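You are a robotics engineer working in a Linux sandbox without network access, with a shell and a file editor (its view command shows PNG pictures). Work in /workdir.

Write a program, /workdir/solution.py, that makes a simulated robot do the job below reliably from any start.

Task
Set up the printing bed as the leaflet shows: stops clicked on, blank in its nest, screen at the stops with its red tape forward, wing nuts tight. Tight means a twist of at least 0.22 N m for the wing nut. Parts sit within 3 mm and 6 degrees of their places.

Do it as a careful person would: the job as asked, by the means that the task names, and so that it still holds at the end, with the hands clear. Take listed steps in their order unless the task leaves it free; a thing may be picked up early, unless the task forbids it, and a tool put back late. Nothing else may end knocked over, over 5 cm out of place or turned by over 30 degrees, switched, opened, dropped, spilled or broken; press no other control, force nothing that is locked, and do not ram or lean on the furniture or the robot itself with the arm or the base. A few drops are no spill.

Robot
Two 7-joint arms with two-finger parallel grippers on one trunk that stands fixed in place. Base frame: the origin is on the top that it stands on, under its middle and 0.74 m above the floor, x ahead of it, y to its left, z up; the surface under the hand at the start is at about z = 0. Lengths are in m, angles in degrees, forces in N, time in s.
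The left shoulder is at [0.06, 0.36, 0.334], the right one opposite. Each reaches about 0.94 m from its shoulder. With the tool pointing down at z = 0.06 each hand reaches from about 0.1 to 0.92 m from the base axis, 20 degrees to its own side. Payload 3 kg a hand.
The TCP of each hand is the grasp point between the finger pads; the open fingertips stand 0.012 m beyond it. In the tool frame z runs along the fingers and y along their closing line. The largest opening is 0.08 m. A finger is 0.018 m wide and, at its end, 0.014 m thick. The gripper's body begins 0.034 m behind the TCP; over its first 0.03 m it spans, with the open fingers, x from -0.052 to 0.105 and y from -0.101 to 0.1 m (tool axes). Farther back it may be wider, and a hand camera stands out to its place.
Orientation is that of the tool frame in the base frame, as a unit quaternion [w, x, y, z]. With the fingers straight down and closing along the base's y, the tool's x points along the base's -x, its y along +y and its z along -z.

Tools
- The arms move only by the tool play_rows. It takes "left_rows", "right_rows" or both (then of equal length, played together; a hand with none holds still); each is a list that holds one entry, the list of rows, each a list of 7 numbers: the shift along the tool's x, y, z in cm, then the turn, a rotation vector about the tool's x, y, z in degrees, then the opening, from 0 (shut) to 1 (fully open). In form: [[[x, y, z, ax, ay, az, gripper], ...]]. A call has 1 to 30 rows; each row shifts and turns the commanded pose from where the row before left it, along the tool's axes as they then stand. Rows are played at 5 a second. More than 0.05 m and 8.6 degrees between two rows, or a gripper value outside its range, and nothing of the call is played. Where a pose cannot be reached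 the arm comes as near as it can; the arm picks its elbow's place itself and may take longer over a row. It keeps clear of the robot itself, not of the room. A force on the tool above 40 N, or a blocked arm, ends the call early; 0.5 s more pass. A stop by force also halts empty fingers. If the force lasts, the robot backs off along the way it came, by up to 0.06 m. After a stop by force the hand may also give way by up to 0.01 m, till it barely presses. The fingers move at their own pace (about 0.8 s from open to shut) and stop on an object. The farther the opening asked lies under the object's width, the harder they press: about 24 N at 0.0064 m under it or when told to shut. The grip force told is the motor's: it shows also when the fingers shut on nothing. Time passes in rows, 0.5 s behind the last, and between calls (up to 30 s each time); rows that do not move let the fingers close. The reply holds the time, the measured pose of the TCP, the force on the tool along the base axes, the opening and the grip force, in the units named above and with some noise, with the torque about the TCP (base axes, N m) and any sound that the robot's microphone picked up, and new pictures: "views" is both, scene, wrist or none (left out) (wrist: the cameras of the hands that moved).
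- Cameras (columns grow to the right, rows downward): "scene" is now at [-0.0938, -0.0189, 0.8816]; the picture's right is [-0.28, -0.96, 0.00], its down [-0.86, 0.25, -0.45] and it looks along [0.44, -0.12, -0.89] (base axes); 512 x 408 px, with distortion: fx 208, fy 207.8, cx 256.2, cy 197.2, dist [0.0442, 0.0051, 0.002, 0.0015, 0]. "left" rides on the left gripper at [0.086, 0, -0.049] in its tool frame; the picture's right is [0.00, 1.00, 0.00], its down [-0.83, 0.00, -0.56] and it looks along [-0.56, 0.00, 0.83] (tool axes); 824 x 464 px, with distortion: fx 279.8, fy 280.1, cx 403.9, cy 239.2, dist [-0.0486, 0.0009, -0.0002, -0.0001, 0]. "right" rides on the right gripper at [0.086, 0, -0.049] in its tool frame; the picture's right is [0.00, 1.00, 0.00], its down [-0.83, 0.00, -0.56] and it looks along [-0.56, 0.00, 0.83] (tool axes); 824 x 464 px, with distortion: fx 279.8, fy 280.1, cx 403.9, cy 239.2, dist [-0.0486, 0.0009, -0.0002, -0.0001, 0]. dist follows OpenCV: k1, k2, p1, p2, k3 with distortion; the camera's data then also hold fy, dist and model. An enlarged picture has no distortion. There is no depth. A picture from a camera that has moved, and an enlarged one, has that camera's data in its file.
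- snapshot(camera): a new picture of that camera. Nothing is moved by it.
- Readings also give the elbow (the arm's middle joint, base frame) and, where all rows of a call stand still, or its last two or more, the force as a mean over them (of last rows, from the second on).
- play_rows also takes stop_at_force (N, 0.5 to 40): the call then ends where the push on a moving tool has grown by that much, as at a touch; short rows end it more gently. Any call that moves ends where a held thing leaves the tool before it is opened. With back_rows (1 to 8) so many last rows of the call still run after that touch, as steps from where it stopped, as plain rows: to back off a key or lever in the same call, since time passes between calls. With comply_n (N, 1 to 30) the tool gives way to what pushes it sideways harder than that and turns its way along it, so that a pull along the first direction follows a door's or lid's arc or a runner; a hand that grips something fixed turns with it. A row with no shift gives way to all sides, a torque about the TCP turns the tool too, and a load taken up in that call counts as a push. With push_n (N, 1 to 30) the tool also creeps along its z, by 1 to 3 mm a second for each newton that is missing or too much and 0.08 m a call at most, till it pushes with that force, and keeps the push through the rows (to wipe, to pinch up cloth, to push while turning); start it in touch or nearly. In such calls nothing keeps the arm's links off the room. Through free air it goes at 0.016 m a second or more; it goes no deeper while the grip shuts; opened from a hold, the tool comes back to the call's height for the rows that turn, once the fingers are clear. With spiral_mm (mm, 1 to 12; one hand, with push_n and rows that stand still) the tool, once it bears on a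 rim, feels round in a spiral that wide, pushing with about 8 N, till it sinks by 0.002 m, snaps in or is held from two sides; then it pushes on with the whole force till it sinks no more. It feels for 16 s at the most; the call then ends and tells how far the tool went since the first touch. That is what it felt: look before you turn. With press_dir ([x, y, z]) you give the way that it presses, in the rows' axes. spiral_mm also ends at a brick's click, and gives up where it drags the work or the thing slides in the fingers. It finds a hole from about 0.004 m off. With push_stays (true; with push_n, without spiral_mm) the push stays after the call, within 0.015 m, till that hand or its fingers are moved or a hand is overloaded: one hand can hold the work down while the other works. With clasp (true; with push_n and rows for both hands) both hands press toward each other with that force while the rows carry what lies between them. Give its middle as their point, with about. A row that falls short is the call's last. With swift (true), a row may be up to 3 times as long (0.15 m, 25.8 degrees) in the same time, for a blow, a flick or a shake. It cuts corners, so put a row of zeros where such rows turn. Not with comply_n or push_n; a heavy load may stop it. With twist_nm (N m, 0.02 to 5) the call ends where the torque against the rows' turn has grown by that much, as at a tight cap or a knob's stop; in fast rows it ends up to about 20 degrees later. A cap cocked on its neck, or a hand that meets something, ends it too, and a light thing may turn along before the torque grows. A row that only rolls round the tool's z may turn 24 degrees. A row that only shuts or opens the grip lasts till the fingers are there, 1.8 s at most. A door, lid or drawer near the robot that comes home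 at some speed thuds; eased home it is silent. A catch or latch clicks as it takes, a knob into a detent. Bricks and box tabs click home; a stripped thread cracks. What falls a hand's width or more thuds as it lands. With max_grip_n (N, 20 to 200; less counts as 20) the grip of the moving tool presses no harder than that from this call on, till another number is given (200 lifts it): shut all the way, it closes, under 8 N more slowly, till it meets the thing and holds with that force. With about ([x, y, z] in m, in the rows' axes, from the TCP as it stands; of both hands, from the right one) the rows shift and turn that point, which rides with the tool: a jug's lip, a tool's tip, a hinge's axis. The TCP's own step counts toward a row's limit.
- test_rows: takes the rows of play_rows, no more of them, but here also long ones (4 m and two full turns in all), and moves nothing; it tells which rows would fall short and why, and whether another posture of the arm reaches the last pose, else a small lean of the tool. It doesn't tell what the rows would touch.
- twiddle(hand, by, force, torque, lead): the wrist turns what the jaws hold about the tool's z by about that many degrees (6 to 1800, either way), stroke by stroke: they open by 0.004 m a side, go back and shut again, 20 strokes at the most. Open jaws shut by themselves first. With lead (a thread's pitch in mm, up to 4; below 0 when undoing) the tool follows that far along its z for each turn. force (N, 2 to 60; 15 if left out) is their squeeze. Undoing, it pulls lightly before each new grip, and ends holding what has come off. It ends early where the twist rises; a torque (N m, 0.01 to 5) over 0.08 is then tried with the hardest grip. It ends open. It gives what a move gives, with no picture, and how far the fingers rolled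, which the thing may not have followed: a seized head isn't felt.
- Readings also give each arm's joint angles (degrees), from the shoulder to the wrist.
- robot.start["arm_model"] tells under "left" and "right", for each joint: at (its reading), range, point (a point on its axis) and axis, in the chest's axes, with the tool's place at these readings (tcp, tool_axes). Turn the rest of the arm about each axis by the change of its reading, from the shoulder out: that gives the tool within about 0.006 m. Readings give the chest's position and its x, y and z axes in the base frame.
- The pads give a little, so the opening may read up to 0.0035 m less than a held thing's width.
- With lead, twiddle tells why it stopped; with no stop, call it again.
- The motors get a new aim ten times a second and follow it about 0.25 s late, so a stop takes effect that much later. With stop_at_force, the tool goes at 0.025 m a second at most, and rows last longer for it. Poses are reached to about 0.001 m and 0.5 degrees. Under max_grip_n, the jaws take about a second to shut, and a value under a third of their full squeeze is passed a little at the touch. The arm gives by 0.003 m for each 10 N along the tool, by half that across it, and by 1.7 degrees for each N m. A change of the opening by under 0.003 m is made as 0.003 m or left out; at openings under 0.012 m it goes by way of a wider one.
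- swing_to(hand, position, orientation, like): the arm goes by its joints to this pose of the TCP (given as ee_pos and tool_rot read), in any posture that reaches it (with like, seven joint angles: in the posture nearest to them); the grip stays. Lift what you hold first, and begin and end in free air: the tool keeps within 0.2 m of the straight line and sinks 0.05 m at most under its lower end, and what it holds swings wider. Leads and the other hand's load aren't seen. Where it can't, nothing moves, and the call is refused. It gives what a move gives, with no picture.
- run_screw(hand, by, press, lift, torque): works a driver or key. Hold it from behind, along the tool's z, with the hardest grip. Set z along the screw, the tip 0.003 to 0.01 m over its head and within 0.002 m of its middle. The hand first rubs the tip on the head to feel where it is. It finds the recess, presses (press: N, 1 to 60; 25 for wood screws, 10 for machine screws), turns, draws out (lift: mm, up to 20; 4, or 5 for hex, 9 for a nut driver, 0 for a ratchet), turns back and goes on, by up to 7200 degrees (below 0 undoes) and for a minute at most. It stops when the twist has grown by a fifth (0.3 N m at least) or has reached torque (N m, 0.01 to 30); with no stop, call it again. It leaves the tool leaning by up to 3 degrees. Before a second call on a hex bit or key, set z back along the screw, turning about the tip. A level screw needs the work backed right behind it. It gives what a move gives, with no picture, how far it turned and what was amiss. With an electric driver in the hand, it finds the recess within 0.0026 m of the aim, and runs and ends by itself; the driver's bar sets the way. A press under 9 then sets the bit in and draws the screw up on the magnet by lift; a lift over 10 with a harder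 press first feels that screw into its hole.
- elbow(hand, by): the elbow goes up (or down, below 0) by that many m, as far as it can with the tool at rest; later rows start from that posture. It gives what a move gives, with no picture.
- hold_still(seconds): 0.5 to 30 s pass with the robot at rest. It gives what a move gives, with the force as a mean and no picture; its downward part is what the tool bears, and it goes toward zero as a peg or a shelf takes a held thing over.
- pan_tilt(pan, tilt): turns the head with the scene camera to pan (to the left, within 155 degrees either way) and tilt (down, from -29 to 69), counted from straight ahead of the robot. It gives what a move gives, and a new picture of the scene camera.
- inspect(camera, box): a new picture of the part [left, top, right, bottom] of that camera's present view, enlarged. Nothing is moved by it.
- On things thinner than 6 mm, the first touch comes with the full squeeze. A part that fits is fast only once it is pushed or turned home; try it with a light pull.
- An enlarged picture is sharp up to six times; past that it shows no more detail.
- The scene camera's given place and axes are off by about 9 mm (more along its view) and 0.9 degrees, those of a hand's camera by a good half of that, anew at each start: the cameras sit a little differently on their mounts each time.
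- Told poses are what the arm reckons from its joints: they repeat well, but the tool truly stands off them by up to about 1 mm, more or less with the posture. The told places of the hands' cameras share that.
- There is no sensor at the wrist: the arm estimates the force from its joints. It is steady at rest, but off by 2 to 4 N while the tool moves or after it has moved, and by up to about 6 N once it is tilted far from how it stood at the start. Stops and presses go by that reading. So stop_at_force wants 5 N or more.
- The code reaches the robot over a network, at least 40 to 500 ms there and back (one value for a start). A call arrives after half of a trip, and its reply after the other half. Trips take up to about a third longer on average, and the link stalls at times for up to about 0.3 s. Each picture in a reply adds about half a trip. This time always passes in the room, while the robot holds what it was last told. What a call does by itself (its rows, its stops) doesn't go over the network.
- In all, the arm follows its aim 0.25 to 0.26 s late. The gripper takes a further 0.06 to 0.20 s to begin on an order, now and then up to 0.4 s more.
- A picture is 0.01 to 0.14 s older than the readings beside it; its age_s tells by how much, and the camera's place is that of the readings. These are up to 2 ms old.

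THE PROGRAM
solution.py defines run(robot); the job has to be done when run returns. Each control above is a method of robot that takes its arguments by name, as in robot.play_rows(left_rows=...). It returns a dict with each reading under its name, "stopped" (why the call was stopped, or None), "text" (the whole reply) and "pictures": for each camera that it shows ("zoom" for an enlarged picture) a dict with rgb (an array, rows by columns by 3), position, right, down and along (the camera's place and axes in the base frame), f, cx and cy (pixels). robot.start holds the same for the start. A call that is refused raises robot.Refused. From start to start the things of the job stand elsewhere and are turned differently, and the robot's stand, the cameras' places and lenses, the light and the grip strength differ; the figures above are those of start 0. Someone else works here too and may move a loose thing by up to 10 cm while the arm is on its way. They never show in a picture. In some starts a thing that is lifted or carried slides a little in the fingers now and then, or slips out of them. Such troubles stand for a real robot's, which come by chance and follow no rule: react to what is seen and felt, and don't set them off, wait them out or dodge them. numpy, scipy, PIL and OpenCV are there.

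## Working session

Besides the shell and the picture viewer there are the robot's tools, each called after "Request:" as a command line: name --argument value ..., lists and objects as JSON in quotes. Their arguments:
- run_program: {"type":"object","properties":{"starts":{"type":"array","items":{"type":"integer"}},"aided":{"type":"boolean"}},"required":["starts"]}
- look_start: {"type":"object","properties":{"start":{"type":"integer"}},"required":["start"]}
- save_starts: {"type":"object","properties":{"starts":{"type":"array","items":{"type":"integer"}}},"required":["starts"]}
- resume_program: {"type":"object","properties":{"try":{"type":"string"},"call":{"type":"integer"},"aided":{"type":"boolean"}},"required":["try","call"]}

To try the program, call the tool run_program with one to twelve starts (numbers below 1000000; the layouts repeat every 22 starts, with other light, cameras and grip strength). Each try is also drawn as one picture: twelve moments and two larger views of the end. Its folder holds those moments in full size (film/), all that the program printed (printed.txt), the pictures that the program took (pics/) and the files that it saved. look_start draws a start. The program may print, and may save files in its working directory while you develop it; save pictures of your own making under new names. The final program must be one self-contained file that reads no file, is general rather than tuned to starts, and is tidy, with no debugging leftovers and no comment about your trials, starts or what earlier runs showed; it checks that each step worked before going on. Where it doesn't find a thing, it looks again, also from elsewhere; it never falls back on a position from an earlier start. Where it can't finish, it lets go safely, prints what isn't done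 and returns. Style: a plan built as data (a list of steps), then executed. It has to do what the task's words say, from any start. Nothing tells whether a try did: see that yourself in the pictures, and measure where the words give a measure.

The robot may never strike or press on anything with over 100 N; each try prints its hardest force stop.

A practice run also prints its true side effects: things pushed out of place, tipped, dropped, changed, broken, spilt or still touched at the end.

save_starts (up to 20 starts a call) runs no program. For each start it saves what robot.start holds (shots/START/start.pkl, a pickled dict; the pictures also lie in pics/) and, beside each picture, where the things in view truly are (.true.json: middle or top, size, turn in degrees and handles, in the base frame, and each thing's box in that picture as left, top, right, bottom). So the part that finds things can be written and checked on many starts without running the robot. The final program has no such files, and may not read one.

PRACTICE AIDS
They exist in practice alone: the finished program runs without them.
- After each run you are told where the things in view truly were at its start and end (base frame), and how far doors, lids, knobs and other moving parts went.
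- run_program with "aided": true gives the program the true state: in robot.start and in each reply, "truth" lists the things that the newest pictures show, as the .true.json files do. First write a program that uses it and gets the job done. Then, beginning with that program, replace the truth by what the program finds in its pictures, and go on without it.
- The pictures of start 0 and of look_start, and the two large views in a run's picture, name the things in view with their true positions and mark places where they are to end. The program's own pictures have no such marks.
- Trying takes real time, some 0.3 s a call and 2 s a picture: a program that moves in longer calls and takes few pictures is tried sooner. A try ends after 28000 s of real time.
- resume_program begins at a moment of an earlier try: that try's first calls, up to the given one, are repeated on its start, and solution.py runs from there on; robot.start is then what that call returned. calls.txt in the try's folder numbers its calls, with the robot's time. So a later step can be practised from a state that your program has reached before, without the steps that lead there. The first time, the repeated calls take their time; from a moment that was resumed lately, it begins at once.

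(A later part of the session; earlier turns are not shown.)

```bash
cd /workdir; cat src/80_job.py src/90_main.py dev/debug.py dev/trace.py
```

```text
# ---------------------------------------------------------------- the job

class Fitter(Hands):
    """Carries the plan's steps out; `seated` is the pose on the bed of a part whose step is yet to be finished."""

    NUT_GRIP = 17 * MM
    TIGHT = 0.42  # N m: what the task asks, and more than the torque reading may be off

    def __init__(self, robot):
        super().__init__(robot)
        self.seated, self.working, self.refusal = None, None, robot.Refused

    def sight_bed(self, arm, others=()):
        """Makes sure from above that the bed stands where it stood."""
        before, view = self.bed, arm.look()
        if self.refit_bed([view], others) is None and not self.spot_bed(view, around(before[:3, 3], 0.3)):
            self.find_bed()
            raise Trouble("the bed was out of sight")
        if np.any(np.greater(apart(before, self.bed), (0.012, 6))):
            raise Trouble("the bed has shifted")

    def line_up(self, step, yaw):
        """Brings the load over its seat by sight; returns the way in."""
        arm, shape = self.load.arm, self.load.kind.shape
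        for _ in range(4):
            poses = arm.pose @ self.load.pose, self.bed @ step.seat @ turn(Z, yaw)
            close = arm.look_at(np.vstack([moved(pose, shape.corners * 1.3) for pose in poses]))
            bed = self.refit_bed([close, arm.look()], [(shape, self.mind_load(close))])
            if bed is None:
                raise Trouble("the bed does not show well")
            way = way_in(step, bed, yaw, self.load.pose)
            error = step_of(inverse(arm.pose @ self.load.pose) @ way[0] @ self.load.pose)
            arm.creep(way[0])
            if np.hypot(*error[:2]) < 1.2 * MM and np.linalg.norm(error[3:]) < 0.025:
                break
        return way

    def lower(self, step, way):
        """Leads the load into its seat, by feel where it bears on a rim; returns whether it went in."""
        arm = self.load.arm
        seated = way[-1][2, 3] + (step.slack - step.way_in[-1][2]) * MM
        arm.creep(way[1])
        bias = arm.aim @ inverse(arm.pose)
        all(arm.ease(bias @ goal) for goal in way[2:])
        for _ in range(2):
            if arm.pose[2, 3] > seated:
                arm.feel()
        return arm.pose[2, 3] < seated

    def place(self, step):
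        load = self.load
        arm = load.arm
        cost, joints, paths = (rated[0] for rated in self.seatings(arm, step, [load.pose]))
        chosen = cost.argmin()
        if not np.isfinite(cost[chosen]):
            load.use = "shunt"
            raise Trouble(f"the {load.kind.name} cannot be seated as it is held")
        self.come_over(arm, paths[chosen], joints[chosen], load.corners)
        arm.rest()
        self.sight_bed(arm, [(load.kind.shape, self.mind_load())])
        if apart(arm.aim, paths[chosen, 1])[0] > 0.02:
            arm.reach(paths[chosen, 1])
        for _ in range(2):
            arm.reach(raised(way_in(step, self.bed, step.turns[chosen], load.pose)[0], 4 * MM), 0.03)
            way = self.line_up(step, step.turns[chosen])
            arm.heard = ""
            if self.lower(step, way) or not arm.ease(raised(arm.aim, way[0][2, 3] - arm.aim[2, 3])):
                self.seated, self.working = inverse(self.bed) @ arm.pose @ load.pose, arm
                self.load = None
                return arm.let_go(step.release * MM)
        self.shunned.append((arm, paths[chosen, -1]))
        raise Trouble(f"the {load.kind.name} does not go in")

    def retrieve(self, step):
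        """Looks for a part that has left the fingers; right over its seat it may have fallen in."""
        load, self.load = self.load, None
        arm, part = load.arm, inverse(self.bed) @ load.arm.pose @ load.pose
        offset = (part - step.seat)[:3, 3] / MM
        if np.hypot(*offset[:2]) < 3 and offset[2] < step.way_in[1][2] + 1:
            self.seated, self.working = part, arm
            return arm.grip(step.release * MM)
        arm.grip(load.grasp.gape)
        self.rise(arm)
        self.scan(arm, [load.kind], around(arm.pose[:3, 3], 0.25), 0.2)
        if len(self.places(load.kind)) < load.kind.number:
            self.seek(load.kind, arm.pose[:3, 3])

    def click(self, step):
        """Presses a stop home with the shut fingertips."""
        arm = self.working
        tips = moved(arm.aim, np.array([[-9, 0, 12], [9, 0, 12]]) * MM)
        lowest = tips[tips[:, 2] < tips[:, 2].min() + 2 * MM].mean(0)
        touch = shift(*moved(self.bed @ step.seat, [0, 0, 10 * MM]) - lowest) @ arm.aim
        proud = max(0, (self.seated - step.seat)[2, 3])
        for _ in range(2):
            if "snap" not in arm.heard:
                arm.reach(raised(arm.aim, max(0, touch[2, 3] + proud + 10 * MM - arm.aim[2, 3])), 0.015)
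                arm.grip(0)
                arm.creep(raised(touch, proud + 3 * MM))
                idle = arm.force[2]
                while "snap" not in arm.heard and arm.force[2] - idle < 31 and arm.aim[2, 3] > touch[2, 3] - 16 * MM:
                    if arm.move(raised(arm.aim, -2 * MM), 1.1 * MM)["stopped"]:
                        break
                arm.move(raised(touch, proud + 8 * MM), 0.01)
        if "snap" not in arm.heard:
            self.confirm(step)
        self.seated = step.seat

    def sight_nut(self, arm, step):
        """The nut on its stud; it may have lagged behind the fingers."""
        nut = self.bed @ self.seated
        view = arm.look_at(moved(nut, NUT.corners * 1.6))
        spread, others = np.array([0.003, 0.003, 0.0015, 0, 0, 0.3]), self.bodies()
        fits = [Fit([view], NUT, nut @ turn(Z, lag), spread, (4, 2.5, 1.2, 0.6), others=others) for lag in (0, 20, 40)]
        if max(fit.quality for fit in fits) < CERTAIN:
            fits += [Fit([view], NUT, raised(nut, rise * MM) @ turn(Z, lag), spread, (4, 2.5, 1.2, 0.6), others=others)
                     for lag in range(0, 180, 30) for rise in (-3, 0, 3)]
        fit = max(fits, key=QUALITY)
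        if fit.quality < 0.3:
            if (self.seated - step.seat)[2, 3] > 5 * MM:
                self.seated = None
            raise Trouble("the wing nut does not show on its stud")
        self.seated = inverse(self.bed) @ fit.pose
        return fit.pose

    def stand_over_nut(self, step):
        """Takes an open hand down round the nut; returns the arm and the yaw where its strokes end."""
        nut, rated = self.bed @ self.seated, []
        paths = [[tool_at(nut[:3, 3] + (self.NUT_GRIP + height) * Z, yaw + back)
                  for height, back in ((0.14, 180), (0, 180), (0, 215), (0, 120), (0, 60), (0, 0))] for yaw in ROUND]
        for arm in self.skilled:
            cost, joints = self.rate(arm, paths, step.release * MM)
            rated += zip(cost + 0.3 * (arm is not self.working), joints, paths, itertools.repeat(arm))
        cost, joints, path, arm = min(rated, key=lambda entry: entry[0])
        if not np.isfinite(cost):
            raise Trouble("no hand can turn the wing nut")
        self.come_over(arm, path, joints)
        self.working = arm
        arm.grip(step.release * MM)
        self.sight_bed(arm, [(NUT, nut)])
        self.seated = at(*(step.seat - self.seated)[:2, 3] / MM, 0) @ self.seated
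        arm.reach(tool_at((self.bed @ self.seated)[:3, 3] + (self.NUT_GRIP + 0.025) * Z, yaw_of(path[1])), 0.03)
        return arm, path[-1]

    def screw_down(self, step):
        """Turns the nut by its hub and wings, half a turn a stroke, till it is down and tight."""
        arm, last = self.stand_over_nut(step)
        idle = [0.0]
        for _ in range(30):
            nut = self.sight_nut(arm, step)
            down = (self.seated - step.seat)[2, 3] < 2 * MM
            stroke = (yaw_of(nut) + 90 - yaw_of(last) - 35) % 180 + 35
            arm.creep(tool_at(nut[:3, 3] + self.NUT_GRIP * Z, yaw_of(last) + stroke))
            if not arm.reaches([arm.aim @ turn(Z, stroke / 2), arm.aim @ turn(Z, stroke)]):
                self.shunned.append((arm, last))
                raise Trouble("the wrist has no room to turn")
            try:
                tight, turned = self.turn_nut(arm, stroke, down, np.median(idle))
                idle += [] if down or tight else [arm.twist]
            finally:
                arm.grip(step.release * MM)
            self.seated = raised(self.seated, -turned / 360 * MM) @ turn(Z, -turned)
            if tight and down:
                return
            arm.play(arm.roll(stroke - turned - 180))
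        raise Trouble("the wing nut does not come tight")

    def turn_nut(self, arm, stroke, gently, idle):
        """Shuts the hand and rolls it; returns whether the nut is tight and how far the hand went.

        It is tight when the torque stays well above the idle one, or when the wings wedge the jaws apart.
        """
        arm.grip(0)
        if not 10 * MM < arm.width < 16 * MM:
            return False, 0.0
        start, turned, twists = arm.pose, 0.0, [0.0]
        for _ in range(30):
            gently |= bool(arm.play(arm.roll(min(10 if gently else 360, stroke - turned), 1 * MM),
                                    **({} if gently else {"twist_nm": 0.5}))["stopped"])
            turned = (yaw_of(start) - yaw_of(arm.pose) + 45) % 360 - 45
            twists.append(arm.twist - idle)
            if np.mean(twists[-2:]) > self.TIGHT or arm.width > 16.5 * MM:
                return True, turned
            if turned > stroke - 5:
                break
        return False, turned

    def confirm(self, step):
        """Checks by sight that the part sits in its seat; if not, it counts as loose again."""
        arm, kind = self.working, step.kind
        arm.move(raised(arm.aim, max(0, step.seat[2, 3] + 0.06 - arm.aim[2, 3])), 0.02)
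        seat = min((step.seat @ turn(Z, yaw) for yaw in step.turns), key=lambda seat: apart(seat, self.seated)[1])
        close = arm.look_at(moved(self.bed @ seat, kind.shape.corners * 1.5))
        bed = self.refit_bed([close, arm.look()], [(kind.shape, self.bed @ seat)])
        bed = self.bed if bed is None else bed
        spread = np.array([0.003, 0.003, 0.001, 0.02, 0.02, 0.1 if kind.lies[0].period else 0])
        fit = Fit([close], kind.shape, bed @ seat, spread, (3, 2, 1, 0.6), others=self.bodies())
        distance, angle = apart(fit.pose, bed @ seat)
        if fit.quality < 0.35 or distance > 2.2 * MM or angle > 4:
            frame, self.seated = fit.pose @ inverse(kind.lies[0].pose), None
            self.loose.append(Thing(kind, kind.lies[0], flat(*frame[:2, 3], yaw_of(frame), frame[2, 3])))
            raise Trouble(f"the {kind.name} does not sit right")
        self.seated = seat

    def carry_out(self, step):
        self.detours = 0
        for _ in range(30):
            try:
                if self.seated is not None:
                    getattr(self, step.finish)(step)
                    self.mounted.append((step.kind, self.seated))
                    self.built, self.seated = self.built.joined(step.kind.shape, self.seated), None
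                    return
                if self.load is None:
                    self.fetch(step)
                elif self.load.is_lost():
                    self.retrieve(step)
                elif self.load.use == "fit" and self.load.setbacks < 2:
                    self.place(step)
                else:
                    self.put_down(step)
            except (Trouble, self.refusal) as trouble:
                print(f"{step.name}: {trouble}")
                if self.load:
                    self.load.setbacks += 1
                    self.load.arm.rest(1.0)
        raise GiveUp(f"too many setbacks with the {step.name}")

    def leave(self):
        """Lets go of any load where the bench bears it, and takes the hands clear."""
        if self.load:
            arm = self.load.arm
            arm.move(raised(arm.aim, -moved(arm.aim, self.load.corners)[:, 2].min()), 0.02, stop_at_force=8)
            arm.let_go(self.load.grasp.gape)
        for arm in self.arms:
            try:
                self.park(arm)
            except Trouble as trouble:
                print(trouble)


def run(robot):
    fitter, steps = Fitter(robot), list(PLAN)
    try:
        fitter.survey()
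        while steps:
            fitter.carry_out(steps[0])
            print(f"done: {steps.pop(0).name}")
    except (GiveUp, Trouble, robot.Refused) as reason:
        print(f"stopping: {reason}")
        print("not done: " + ", ".join(step.name for step in steps))
    fitter.leave()


# ---- dev only
import os as _os, pickle as _pickle
np.set_printoptions(precision=2, suppress=True, linewidth=200)
_count = [0]
_names = {id(v): k for k, v in list(globals().items()) if isinstance(v, Shape)}
def _overlay(v, items, gain=1.2):
    im = np.clip(v.rgb * gain, 0, 255).astype(np.uint8)[..., ::-1].copy()
    for k, (shape, pose) in enumerate(items):
        pts, _ = shape.outline(moved(inverse(pose), v.pose[:3, 3]), 5 / v.scale(pose[:3, 3]))
        u = v.project(moved(pose, pts)); u = u[(np.abs(u) < 4000).all(1)]
        for q in u: cv2.circle(im, tuple((q * 16).astype(int).tolist()), 9, [(0, 255, 255), (0, 255, 0), (255, 0, 255)][k % 3], -1, cv2.LINE_AA, 4)
    return im
def show(v, items, name):
    _count[0] += 1
    cv2.imwrite(f"o{_count[0]:03}_{name}.jpg", _overlay(v, items), [cv2.IMWRITE_JPEG_QUALITY, 88])
def ps(pose):
    s = step_of(pose); return f"{s[:3]*1000} {np.degrees(s[3:])}"
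def true_things(reply):
    t = reply["truth"]; return t if isinstance(t, list) else t["things"]


# ---- dev only: tracing
import time as _time
_T = {'t': 0.0, 'truth': [], 'n': 0, 'r0': _time.time()}
def log(*a, **k):
    with open('trace.txt', 'a') as f: print(f"[{_T['t']:6.1f} #{_T['n']}]", *a, **k, file=f)
_print = print
def print(*a, **k):
    if 'file' in k: return _print(*a, **k)
    log('>>', *a)
    if not str(a[0]).startswith('done'): _print(*a)
def fr(p): return f"({p[0,3]*1000:.1f},{p[1,3]*1000:.1f},{p[2,3]*1000:.1f} y{yaw_of(p):.1f})"
def tls(p): return fr(p)[:-1] + f" p{np.degrees(np.arcsin(np.clip(-p[2,0],-1,1))):.0f})"
def th(t): return f"{t.kind.name}/{[l is t.lie for l in t.kind.lies].index(True)}{fr(t.frame)} q{t.quality:.2f}" + (f" lean{angle_between(t.frame[:3,2], Z):.0f}" if t.frame[2,2] < 0.9999 else '')
_NAMES = {'stop':'register stop','blank':'sign blank','screen':'printing screen','strap':'clamp strap','wing nut':'wing nut','bed':'printing bed'}
def tru(name=None):
    return [(t['name'][-6:], [round(c*1000) for c in t['centre']], round(t['yaw']), round(t.get('tilt',0))) for t in _T['truth'] if t['name'] == _NAMES.get(name) or name is None and t['name'] in _NAMES.values()]
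class Spy:
    def __init__(s, r): s.r = r; s.start = r.start; s.Refused = r.Refused
    def __getattr__(s, k):
        f = getattr(s.r, k)
        def call(**kw):
            _T['n'] += 1
            try: rep = f(**kw)
            except s.r.Refused as e:
                log('REFUSED', k, str(e)[:250]); raise
            _T['t'] = rep.get('time_s', _T['t'])
            if rep.get('truth'): _T['truth'] = true_things(rep)
            if rep.get('stopped'): log('  stopped', k, rep['stopped'][:130])
            if 'since the first' in rep['text']: log('  ', [l for l in rep['text'].split('\n') if 'since the first' in l][0][:120])
            if k == 'test_rows' and 'short' in rep['text']: log('  test', rep['text'][:250])
            elif k != 'test_rows':
                for l in rep['text'].split('\n'):
                    if l.startswith('heard') or 'short' in l: log('  ', l[:200])
            return rep
        return call
def after(cls, name, fn, before=None):
    orig = getattr(cls, name)
    def w(*a, **k):
        if before: before(*a, **k)
        r = orig(*a, **k); fn(r, *a, **k); return r
    setattr(cls, name, w)
def nop(*a, **k): pass
_fits = []
_fi = Fit.__init__
def _fit_init(s, views, shape, pose, *a, **k):
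    _fi(s, views, shape, pose, *a, **k); s.views, s.shape, s.start = views, shape, pose; _fits.append(s); del _fits[:-60]
Fit.__init__ = _fit_init
def lastfit(shape, pose=None):
    c = [f for f in _fits if f.shape is shape and (pose is None or f.pose is pose)]
    return c[-1] if c else None
_lv = [None]
after(Arm, 'view', lambda r, a, p: _lv.__setitem__(0, r))
after(Arm, 'swing', lambda r, a, g, j: log(' swing', a.name, r, tls(g), np.degrees(a.joints).round().astype(int), 'off plan', np.degrees(np.abs(a.joints - j).max()).round()))
after(Bench, 'find_bed', lambda r, b: log('bed', fr(b.bed)))
after(Bench, 'learn_camera', lambda r, b, a: log('camera', a.name, a in b.skilled, ps(a.fix), fr(b.bed)))
_cal = calibrate
def calibrate(v, b, d):
    r = _cal(v, b, d); log(' calibrate', len(v), round(r[2], 2), ps(r[0])); return r
_rec = recognise
def recognise(view, kind, frames, others=()):
    r = _rec(view, kind, frames, others); log('  recognise', th(r)); show(view, [(kind.shape, r.pose)], f'rec{r.quality*100:.0f}'); return r
def _surveyed(r, b):
    log('survey', *[th(t) for t in b.loose], sep='\n    ')
after(Bench, 'survey', _surveyed)
def _located(r, b, a, t, closely):
    log('  located', th(r), tru(t.kind.name))
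    if closely: show(_lv[0], [(r.kind.shape, r.pose)], 'pick')
after(Hands, 'locate', _located)
def _take0(b, a, t, g, j): log('TAKE', a.name, th(t), g.use, 'tool', tls(t.frame @ g.tool))
after(Hands, 'take', nop, _take0)
_ways = Hands.ways
def _w(b, things, *a, **k):
    r = _ways(b, things, *a, **k)
    if k.get('but'): log(' ways', th(things[0]), {f"{x.name[0]}{u}": round(min([w.cost for w in r if w.arm is x and w.grasp.use == u] + [np.inf]), 1) for x in b.skilled for u in ('fit', 'right', 'shunt') if any(w.arm is x and w.grasp.use == u and np.isfinite(w.cost) for w in r)})
    return r
Hands.ways = _w
after(Arm, 'grip', lambda r, a, o: o == 0 and log('  shut', round(a.width * 1000, 1), tls(a.pose), 'F', a.force))
_ml = Hands.mind_load
def _mind(b, view=None):
    load = b.load; p0 = load.pose
    try: return _ml(b, view)
    finally:
        f = lastfit(load.kind.shape)
        if b.load:
            log('  held', f"q{f.quality:.2f} w{load.arm.width*1000:.1f}", ps(load.pose @ inverse(p0)), f"tilt {load.tilt:.1f}")
            if view is not None or f.quality < 0.5 or apart(load.pose, p0)[0] > 2.5 * MM: show(f.views[0], [(load.kind.shape, f.views[0].tool @ load.pose), (b.built, b.bed)], 'held')
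Hands.mind_load = _mind
def _bedfit(r, b, views, *a):
    f = max(_fits[-2:], key=lambda f: f.quality); log('  bed', f"q{f.quality:.2f} b{f.bared:.2f}", fr(f.pose), ps(inverse(f.start) @ f.pose))
    if r is None: show(views[-1], [(b.built, f.pose)], 'nobed')
after(Bench, 'refit_bed', _bedfit)
after(Fitter, 'place', nop, lambda b, s: log('PLACE', s.name))
after(Hands, 'put_down', lambda r, b, s: log(' put', th(b.loose[-1]), tru(s.kind.name)), lambda b, s: log('PUT DOWN'))
after(Fitter, 'lower', lambda r, b, s, way: log('  lower', r, ps(inverse(way[-1]) @ b.load.arm.pose), 'F', b.load.arm.force, np.degrees(b.load.arm.joints).round().astype(int)))
after(Arm, 'ease', lambda r, a, g: r or log('  ease blocked', ps(inverse(g) @ a.pose), 'F', a.force))
_tw = []
after(Arm, 'play', lambda r, a, rows, **k: _tw.append((a.twist, round(a.width * 1000, 1))))
after(Fitter, 'click', lambda r, b, s: log('  click', b.working.heard))
def _sn(r, b, a, s):
    f = lastfit(NUT, r); n = f.start; log('  nut', f"q{f.quality:.2f}", fr(inverse(b.bed) @ r), np.degrees(a.joints).round().astype(int), [t for t in tru('wing nut') if t[1][2] > 50])
    if f.quality < 0.45: show(f.views[0], [(NUT, r)], 'nut')
after(Fitter, 'sight_nut', _sn)
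after(Fitter, 'turn_nut', lambda r, b, a, s, gently, idle: log('  turn', round(s), gently, r[0], round(r[1]), 'idle', round(idle, 2), 'F', a.force, _tw[-(9 if r[0] else 1):]), lambda *a: _tw.clear())
after(Fitter, 'retrieve', lambda r, b, s: log('RETRIEVED', b.seated is not None, *[th(t) for t in b.spares(s.kind)], tru(s.kind.name)))
_route = route
def route(arm, other, room, end, load):
    r = _route(arm, other, room, end, load)
    if len(r) > 2: log(' route via', *[np.degrees(j).round().astype(int) for j in r[1:-1]])
    return r
_cf = Fitter.confirm
def _confirm(b, s):
    try: return _cf(b, s)
    finally:
        f = lastfit(s.kind.shape)
        if f: log('  confirm', f"q{f.quality:.2f}", ps(inverse(f.start) @ f.pose), tru(s.kind.name)); show(f.views[0], [(s.kind.shape, f.pose)], 'placed')
Fitter.confirm = _confirm
_ti = Trouble.__init__
def _trouble(s, *a):
    _ti(s, *a); log('TROUBLE', *a, tru())
    if _lv[0] is not None: show(_lv[0], [], 'trouble')
Trouble.__init__ = _trouble
_run = run
def run(robot):
    try: _run(Spy(robot))
    except Exception:
        import traceback; traceback.print_exc(file=__import__('sys').stdout)
    print('END real', round(_time.time() - _T['r0']))
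```

```bash
cd /workdir; ls runs | tail -30; for s in 0 3 4 12; do echo == $s; grep -n -B3 -A2 "stopped" runs/028_start$s/trace.txt | grep -v "12 N\|push on" | cut -c1-200 | head -20; done
```

```text
020_start1
020_start2
020_start3
020_start4
020_start5
021_start2
022_start4
023_start5
024_start5
025_start0
025_start10
025_start11
025_start2
025_start6
025_start7
025_start8
025_start9
026_start0
027_start0
027_start2
027_start7
027_start9
028_start0
028_start1
028_start10
028_start12
028_start20
028_start3
028_start4
028_start6
== 0
73-[ 287.2 #182]  swing right True (547.0,262.5,156.5 y-90.0 p-52) [20 53 40 90 43 12 87] off plan 1.0
74-[ 294.5 #189]   shut 34.7 (548.4,292.4,14.8 y-90.4 p-52) F [-0.7 -0.9  3.3]
75-[ 323.2 #205]  swing right True (548.0,274.2,157.0 y-90.0 p-38) [55 47 -5 82 56 32 98] off plan 2.0
76:[ 329.3 #211]   stopped play_rows stopped in row 2 (right hand): the force on the tool passed its limit at 40 N (the readings are from after the stop); the commande
77-[ 331.2 #212]   shut 34.3 (547.6,297.1,15.5 y-90.3 p-38) F [-0.7 -0.6 -0.9]
78-[ 359.4 #228]  swing right True (547.0,269.3,156.8 y-90.0 p-45) [37 47 18 86 50 21 92] off plan 1.0
== 3
76-[ 381.1 #203]  swing left True (537.7,220.5,156.5 y-92.0 p-52) [ 61  26 -31 121 -35  68 -41] off plan 1.0
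77-[ 390.8 #210]   shut 34.1 (539.3,251.1,14.5 y-93.1 p-52) F [2.1 0.4 3.9]
78-[ 423.5 #226]  swing left True (537.7,233.2,157.0 y-93.0 p-38) [ 54  18 -30 128 -32  57 -46] off plan 1.0
79:[ 431.2 #232]   stopped play_rows stopped in row 2 (left hand): the force on the tool passed its limit at 40 N (the readings are from after the stop); the commanded
80-[ 433.0 #233]   shut 34.1 (538.9,255.1,15.5 y-93.0 p-38) F [ 0.3 -0.2  0.6]
81-[ 465.1 #249]  swing left True (537.4,228.3,156.8 y-93.0 p-45) [ 54  20 -27 125 -36  63 -42] off plan 3.0
== 4
73-[ 318.6 #178]  swing left True (567.6,242.3,156.5 y30.0 p-52) [-1 35  5 97 23 94 25] off plan 0.0
74-[ 326.2 #185]   shut 34.0 (541.2,226.4,14.9 y29.9 p-52) F [0.  1.6 1. ]
75-[ 355.1 #201]  swing left True (557.5,236.4,157.0 y30.0 p-38) [ 18  26 -13 110  27  80  22] off plan 2.0
76:[ 361.4 #207]   stopped play_rows stopped in row 2 (left hand): the force on the tool passed its limit at 40 N (the readings are from after the stop); the commanded
77-[ 363.3 #208]   shut 34.0 (538.2,224.0,15.2 y31.0 p-38) F [-0.5  0.6  0.6]
78-[ 391.7 #224]  swing left True (563.6,239.4,156.8 y30.0 p-45) [  4  30   1 104  23  86  25] off plan 1.0
== 12
106-[ 207.3 #112]  swing right True (514.4,316.7,156.5 y-150.0 p-52) [ 74  52 -27  83 -63   7 -84] off plan 2.0
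107-[ 215.2 #119]   shut 34.1 (541.1,331.1,14.7 y-149.9 p-52) F [ 1.3 -1.4  2.3]
108-[ 244.4 #135]  swing right True (524.7,322.2,157.0 y-149.0 p-38) [  64   51  -11   80  -30   18 -126] off plan 3.0
109:[ 250.8 #141]   stopped play_rows stopped in row 2 (right hand): the force on the tool passed its limit at 40 N (the readings are from after the stop); the commande
110-[ 252.4 #142]   shut 34.1 (543.5,334.7,15.3 y-150.8 p-38) F [ 0.4 -1.4 -3.3]
111-[ 281.7 #158]  swing right True (519.1,320.1,156.8 y-151.0 p-45) [  72   52  -22   83  -38   11 -110] off plan 3.0
```

```bash
cd /workdir; cat dev/x10.py dev/devlib.py dev/load.py dev/t_job.py dev/t_rec.py
```

```text
def run(robot):
    robot = Spy(robot)
    b = Fitter(robot); b.survey()
    step = PLAN[7]
    for _ in range(6):
        try:
            H = b.handicaps(step)
            ways = [w for t in b.spares(NUTS) for w in b.ways([t], H, ("shunt",), but=t)]
            w = min(ways, key=lambda w: w.cost); b.take(w.arm, w.thing, w.grasp, w.joints); b.put_down(step); break
        except Trouble: 
            if b.load: b.put_down(step); break
    spot = b.loose[-1].frame
    variants = [(0, 38, -0.5, 0, 0), (0, 45, -0.5, 0, 0), (0, 38, -0.5, 0, 31.5), (0, 30, -0.5, 0, 0), (180, -12, -0.5, 0, 0), (180, -27, -0.5, 0, 0), (0, 38, -0.5, 6, 0), (0, 38, 1.5, 0, 31.5), (0, 52, -0.5, 0, 0)]
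    k0 = int(robot.start['left_ee_pos'][0] * 1e4) % len(variants)
    arm = None
    for v in variants[k0:] + variants[:k0]:
        yaw, pitch, tips, roll, opening = v
        try:
            r = robot.snapshot(camera=(arm or w.arm).name)
            t = min([t for t in true_things(r) if t['name'] == 'wing nut'], key=lambda t: np.linalg.norm(np.array(t['centre'][:2]) - spot[:2, 3]))
            if abs(t['tilt'] - 90) > 10: _print('nut not lying', t['tilt']); break
            spot = flat(*t['centre'][:2], t['yaw'] - 90)
            safe = pinches(2.5, 0, 2, [yaw], [pitch], 36, 12, "shunt")[0]
            rated = [(*[x[0] for x in b.rate(a, [approach(spot @ safe.tool)], safe.gape, b.loose[-1])], a) for a in b.skilled]
            c, j, arm = min(rated, key=lambda e: e[0] - 2 * (e[2] is arm))
            if not np.isfinite(c): _print(v, 'out of reach'); continue
            b.come_over(arm, approach(spot @ safe.tool), j); arm.grip(safe.gape)
            arm.reach(raised(spot @ safe.tool, 0.04), 0.03)
            view = b.close_look(arm, Thing(NUTS, NUTS.lies[1], spot))
            thing = max((settle([view], Thing(NUTS, l, spot), (4, 3, 2, 1.2, 0.7)) for l in NUTS.lies[1:4]), key=QUALITY)
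            which = [l is thing.lie for l in NUTS.lies].index(True)
            g = pinches(2.5, 0, tips + 21 * np.sin(np.radians(roll)) + 17 * np.sin(np.radians(roll)), [yaw], [pitch], 36, 12, "shunt")[0]
            pivot = at(0, 0, 7.5)
            goal = thing.frame @ pivot @ turn(X, {1: 0, 2: -1, 3: 1}[which] * roll) @ inverse(pivot) @ g.tool
            low = moved(goal, hand_skin(g.gape)[0])[:, 2].min()
            goal = raised(goal, tips * MM - low)
            arm.creep(raised(goal, 0.012)); arm.creep(goal, stop_at_force=12)
            off = (arm.pose[2, 3] - goal[2, 3]) * 1000; F = arm.force[2]
            held = inverse(arm.pose) @ thing.pose
            arm.grip(opening * MM); widths = [round(arm.width * 1000, 1)]; rolls = []
            def measure():
                view = arm.look_at(moved(arm.pose @ held, NUT.corners * 1.3))
                f = Fit([view], NUT, view.tool @ held, np.array([.003, .001, .003, .2, .2, .2]), (3, 2, 1.2, .6, .4))
                show(view, [(NUT, f.pose)], 'x')
                rolls.append((round(np.degrees(np.arcsin((inverse(view.tool) @ f.pose)[1, 0]))), round(f.quality, 2)))
            lost = ''
            try:
                arm.move(raised(arm.aim, 0.02), 0.02); measure()
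                for k in range(4):
                    top = arm.aim
                    arm.play(arm.line(top, raised(top, 0.04) @ turn(Z, 8)) + arm.line(raised(top, 0.04) @ turn(Z, 8), top)); arm.rest(3.0); widths.append(round(arm.width * 1000, 1))
                measure()
                arm.creep(raised(goal, 0.0015))
            except Trouble: lost = 'LOST'
            arm.grip(g.gape); b.rise(arm)
            _print(v, 'lie', which, f'off {off:.1f} F {F}', widths, [(int(a), c) for a, c in rolls], lost)
        except Trouble as e: _print(v, 'trouble', e)
    _print('grip', robot.play_rows(left_rows=[[[0,0,0,0,0,0,0]]*6], views='none')['left_finger_force'])


def lying(x,y,yaw): return flat(x,y,yaw,7.5*MM)@turn(Y,90)@shift(z=-10.5*MM)
def at(x,y,z): return shift(x*MM,y*MM,z*MM)
def say(tag,r,a): print(tag,'|',(r['stopped'] or '')[:90],'|',a.pose[:3,3]*1000,'F',a.force.round(1),'T',a.torque,'w',round(a.width*1000,2),[l for l in r['text'].split('\n') if not l.startswith(('left','right','chest','head','time','stop'))])
IN_HAND=np.array([.003,.0003,.003,.01,.1,0.01])
class Dev:
    def __init__(s, robot):
        s.robot=robot; s.L,s.R=Arm(robot,'left'),Arm(robot,'right')
        s.T=true_things(robot.start)
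        s.park={s.L:tool_at((0.38,0.36,0.62),0),s.R:tool_at((0.38,-0.36,0.62),0)}
        s.room=Room([]); s.on=[]
    def other(s,a): return s.R if a is s.L else s.L
    def go(s,a,path,room=None):
        o=s.other(a)
        if apart(o.pose,s.park[o])[0]>0.02:
            c,j=postures(o,a,s.room,np.array([[s.park[o]]])); o.swing(s.park[o],j[0,c[0].argmin()])
        c,j=postures(a,s.other(a),room or s.room,np.array([path])); k=c[0].argmin()
        ok=a.swing(path[0],j[0,k]); print('go',a.name,round(c[0,k],2),ok,np.degrees(a.joints).round()); return ok
    def best(s,a,poses):
        c,j=postures(a,s.other(a),s.room,np.array([[raised(p,0.13),p] for p in poses])); return c.min(1)
    def calib(s,a,bed):
        views=[]
        c=moved(bed,[0,0.012,0.03])
        for yaw,pitch in ((0,15),(-80,5),(160*(1 if a is s.R else -1),15),(80,5)):
            t=tool_at((0,0,0),yaw,pitch); cam=t@a.mount
            p=shift(*(c-cam[:3,2]*0.23-cam[:3,3]))@t
            if s.go(a,[p]):
                a.rest(); v=a.look(); a.mount=inverse(a.pose)@v.told; views.append(v)
        bed,a.fix,q=calibrate(views,bed)
        print('calib',a.name,q,ps(bed),ps(a.fix)); s.bed=bed
        return bed
    def true_pose(s,t):
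        if t['name']=='wing nut':
            return lying(*t['centre'][:2],t['yaw']-90) if t['tilt']>45 else flat(*t['centre'][:2],t['yaw']+90,t['foot_top_z'][0])
        return flat(*t['centre'][:2],t['yaw'],{'sign blank':0.0145}.get(t['name'],t['centre'][2]))
    def pick(s,a,name,shape,near,grasp,opening,lift=0.15):
        for k in range(3):
            g=near@grasp
            s.go(a,[raised(g,0.14),g]); a.opening=opening; a.move(raised(g,0.06))
            r=s.robot.snapshot(camera=a.name); v0=a.view(r['pictures'][a.name])
            t=min([t for t in true_things(r) if t['name']==name],key=lambda t:np.linalg.norm(np.array(t['centre'])-near[:3,3]))
            part=s.true_pose(t)
            if shape is STOP: part=shift(*part[:3,3])
            far=apart(part,near); near=part
            if far[0]<0.01 and far[1]<10: break
            print('moved',far); a.move(raised(g,0.14))
        v=a.look_at(moved(part,shape.corners*1.2)); f=Fit([v],shape,part); part=f.pose if shape is not STOP else shift(*f.pose[:3,3]); show(v,[(shape,part)],'pick'); print(name,round(f.quality,2),f.count,ps(inverse(near)@part))
        g=part@grasp; a.move(raised(g,0.015)); a.creep(raised(g,0.007))
        say('down',a.creep(g,stop_at_force=12),a); held=inverse(a.pose)@part; say('grip',a.grip(0),a)
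        say('up',a.move(raised(a.aim,lift)),a); say('rest',a.rest(),a)
        return held
    def line_up(s,a,shape,held,seat,gap,n=2):
        for k in range(n):
            v0=a.look(); v=a.look_at(np.vstack([moved(a.pose@held,shape.corners*1.2),moved(s.bed@seat,shape.corners)]))
            f=Fit([v],shape,v.tool@held,IN_HAND,(3,2,1.2,.6,.4),frame=v.tool); print('held',round(f.quality,2),f.count,ps(inverse(v.tool)@f.pose@inverse(held))); held=inverse(v.tool)@f.pose
            b=Fit([v0,v],BED,s.bed,np.array([.005,.005,.0005,0,0,.05]),(3,1.5,.8,.6),others=[(shape,f.pose)]+[(sh,s.bed@p) for sh,p in s.on]); 
            print('bed',round(b.quality,2),b.count,ps(inverse(s.bed)@b.pose))
            show(v,[(shape,f.pose),(BED,b.pose)],'held')
            target=b.pose@seat
            if shape is STOP: goal=shift(*(target[:3,3]-f.pose[:3,3]))@v.tool
            else: goal=target@inverse(held)
            print('err',ps(inverse(a.pose)@raised(goal,gap+0.004*(n-k))))
            a.creep(raised(goal,gap+0.004*(n-1-k)))
        return held,goal,target
    def check(s,a,shape,target):
        a.move(raised(a.aim,0.05))
        v=a.look_at(moved(target,shape.corners*1.3)); f=Fit([v],shape,target,np.array([0.003,0.003,.001,0.01,0.01,0.1]),(3,2,1,.5),others=[(BED,s.bed)]); print('placed',round(f.quality,2),ps(inverse(target)@f.pose)); show(v,[(shape,f.pose)],'placed')
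        a.move(raised(a.aim,0.1))
class Resumed:
    def __init__(s, robot, n=0):
        s.r=robot; st=_pickle.load(open(f'/workdir/shots/{n}/start.pkl','rb'))
        now=robot.hold_still(seconds=0.5)
        pics={c:robot.snapshot(camera=c)['pictures'][c] for c in ('left','right')}
        s.start={**st,**now,'pictures':{**st['pictures'],**pics},'truth':robot.snapshot(camera='scene').get('truth',[])}
    def __getattr__(s,k): return getattr(s.r,k)
def fixof(v): return nudge(np.r_[np.array(v[:3])*MM,np.radians(v[3:])])
import glob,pickle,json,time,sys
for _f in sorted(glob.glob('/workdir/src/[0-8]*.py')): exec(compile(open(_f).read(),_f,'exec'))
np.set_printoptions(precision=3,suppress=True,linewidth=200)
class Fake:
    Refused=KeyError
    def __init__(s,n): s.start=pickle.load(open(f'/workdir/shots/{n}/start.pkl','rb'))
def truth(n):
    th={}
    for c in ['scene','left','right']:
        for t in json.load(open(f'/workdir/shots/{n}/pics/000_{c}.true.json'))['things']: th[(t['name'],tuple(t['centre']))]=t
    return list(th.values())
def surveys():
    out={}
    for f in sorted(glob.glob('/workdir/runs/01[01]_start*/survey.pkl')):
        out[int(f.split('start')[1].split('/')[0])]=pickle.load(open(f,'rb'))
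    return dict(sorted(out.items()))
def things_of(S):
    th={}
    for s in S:
        T=s[3] if isinstance(s[3],list) else s[3]['things']
        for t in T: th[(t['name'],tuple(t['centre']))]=t
    return list(th.values())
from PIL import Image
def loadpic(f):
    d=json.load(open(f+'.json')); d['rgb']=np.array(Image.open(f+'.png').convert('RGB')); return d
def overlay(v,items,gain=1.3,crop=None,scale=1,dots=4):
    im=np.clip(v.rgb*gain,0,255).astype(np.uint8)[...,::-1].copy()
    if scale!=1: im=cv2.resize(im,None,fx=scale,fy=scale,interpolation=cv2.INTER_CUBIC)
    cols=[(0,255,255),(0,255,0),(255,0,255),(255,255,0),(0,0,255)]
    allu=[]
    for k,(shape,pose) in enumerate(items):
        pts,_=shape.outline(moved(inverse(pose),v.pose[:3,3]),dots/v.scale(pose[:3,3])/scale)
        u=(v.project(moved(pose,pts))+0.5)*scale-0.5; u=u[(np.abs(u)<4000).all(1)]; allu.append(u)
        for q in u: cv2.circle(im,tuple((q*16).astype(int).tolist()),9,cols[k%5],-1,cv2.LINE_AA,4)
    if crop:
        c=np.vstack(allu).mean(0).astype(int); im=cv2.copyMakeBorder(im,crop,crop,crop,crop,cv2.BORDER_CONSTANT)
        c=np.clip(c,0,np.array(im.shape[1::-1])-2*crop); im=im[c[1]:c[1]+2*crop,c[0]:c[0]+2*crop]
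    return im
def sheet(ims,cols,out='/tmp/m.png'):
    h=max(i.shape[0] for i in ims);w=max(i.shape[1] for i in ims)
    W=np.zeros((h*((len(ims)+cols-1)//cols),w*cols,3),np.uint8)
    for k,i in enumerate(ims): W[k//cols*h:k//cols*h+i.shape[0],k%cols*w:k%cols*w+i.shape[1]]=i
    cv2.imwrite(out,W)
__name__='x'
exec(open('/workdir/dev/t_land.py').read())
Ss=surveys()
for n in [n for n in map(int,sys.argv[1:]) if n in Ss]:
    T=truth(n); rb=Fake(n); b=Fitter(rb); b.skilled=b.arms
    arms,things,land,T=world(n,Ss[n])
    b.land=land; b.bed=[t for t in things if t.kind is BEDS][0].frame; b.loose=[t for t in things if t.kind is not BEDS]
    print('\n',n,end=': ')
    for step in PLAN:
        for k in range(4):
            t0=time.time(); b.detours=k
            try: H=b.handicaps(step)
            except GiveUp as e: print('GIVEUP',end=' '); break
            ways=[w for t in b.spares(step.kind) for w in b.ways([t],H,but=t)]
            w=min(ways,key=lambda w:w.cost); print(step.name[:1]+step.name.split()[-1][:4] if k==0 else '',w.arm.name[0],w.grasp.use[0],round(w.cost,1),end=' ')
            b.loose.remove(w.thing)
            if w.grasp.use=='fit': break
            w.arm.pose=w.thing.frame@w.grasp.tool; b.load=load=Load(w.arm,w.thing,w.grasp); arm=w.arm
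            t0=time.time()
            choices=[(s,y) for s in b.free_spots(arm,np.hypot(*load.kind.patch[:2])*MM) for y in ROUND]
            tools,ths=zip(*(b.landing(*c) for c in choices))
            cost,j=b.rate(arm,[approach(t) for t in tools],load.grasp.gape); best=np.argsort(cost)[:24]
            ways=b.ways([ths[k] for k in best],H,('fit','right'))
            onward=[min([20]+[x.cost for x in ways if x.thing is ths[k]]) for k in best]
            i=np.argmin(cost[best]+onward); print('put',round(cost[best[i]],1),end='')
            b.loose.append(ths[best[i]])
        print('|',end=' ')
        b.built=b.built.joined(step.kind.shape,step.seat)
# offline recognition on a run's zoom pictures: t_rec.py RUN kindname x y call...
exec(open('/workdir/dev/load.py').read())
run,kn,x,y=sys.argv[1:5]; kind=[k for k in PARTS if k.name.endswith(kn)][0]
n=int(run.split('start')[1]); P=np.array([float(x),float(y),0])*MM
tr=open(f'/workdir/runs/{run}/trace.txt').read()
import re
fix={}
for m in re.finditer(r'camera (\w+) True \[([^\]]*)\] \[([^\]]*)\]',tr):
    fix[m.group(1)]=nudge(np.r_[np.array(m.group(2).split(),float)*MM,np.radians(np.array(m.group(3).split(),float))])
lo,hi=int(sys.argv[5]),int(sys.argv[6]); ims=[]
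for f in sorted(glob.glob(f'/workdir/runs/{run}/pics/*zoom*.json')):
    c=int(f.split('/')[-1].split('_')[0])
    if not lo<=c<=hi: continue
    p=loadpic(f[:-5]); best=None
    for a in fix:
        v=View(p,fix[a])
        if not v.inside(v.project(P),40): continue
        t0=time.time(); t=recognise(v,kind,[shift(*P)])
        if best is None or t.quality>best[0].quality: best=t,v,time.time()-t0
    if best:
        t,v,dt=best
        print(c,[l is t.lie for l in kind.lies].index(True),t.frame[:3,3]*1000,round(yaw_of(t.frame)),'lean',round(angle_between(t.frame[:3,2],Z)),'q',round(t.quality,2),'dist',round(np.linalg.norm(v.pose[:3,3]-P),2),round(dt,1))
        ims.append(overlay(v,[(kind.shape,t.pose)],crop=150))
if ims: sheet(ims[:15],5)
```

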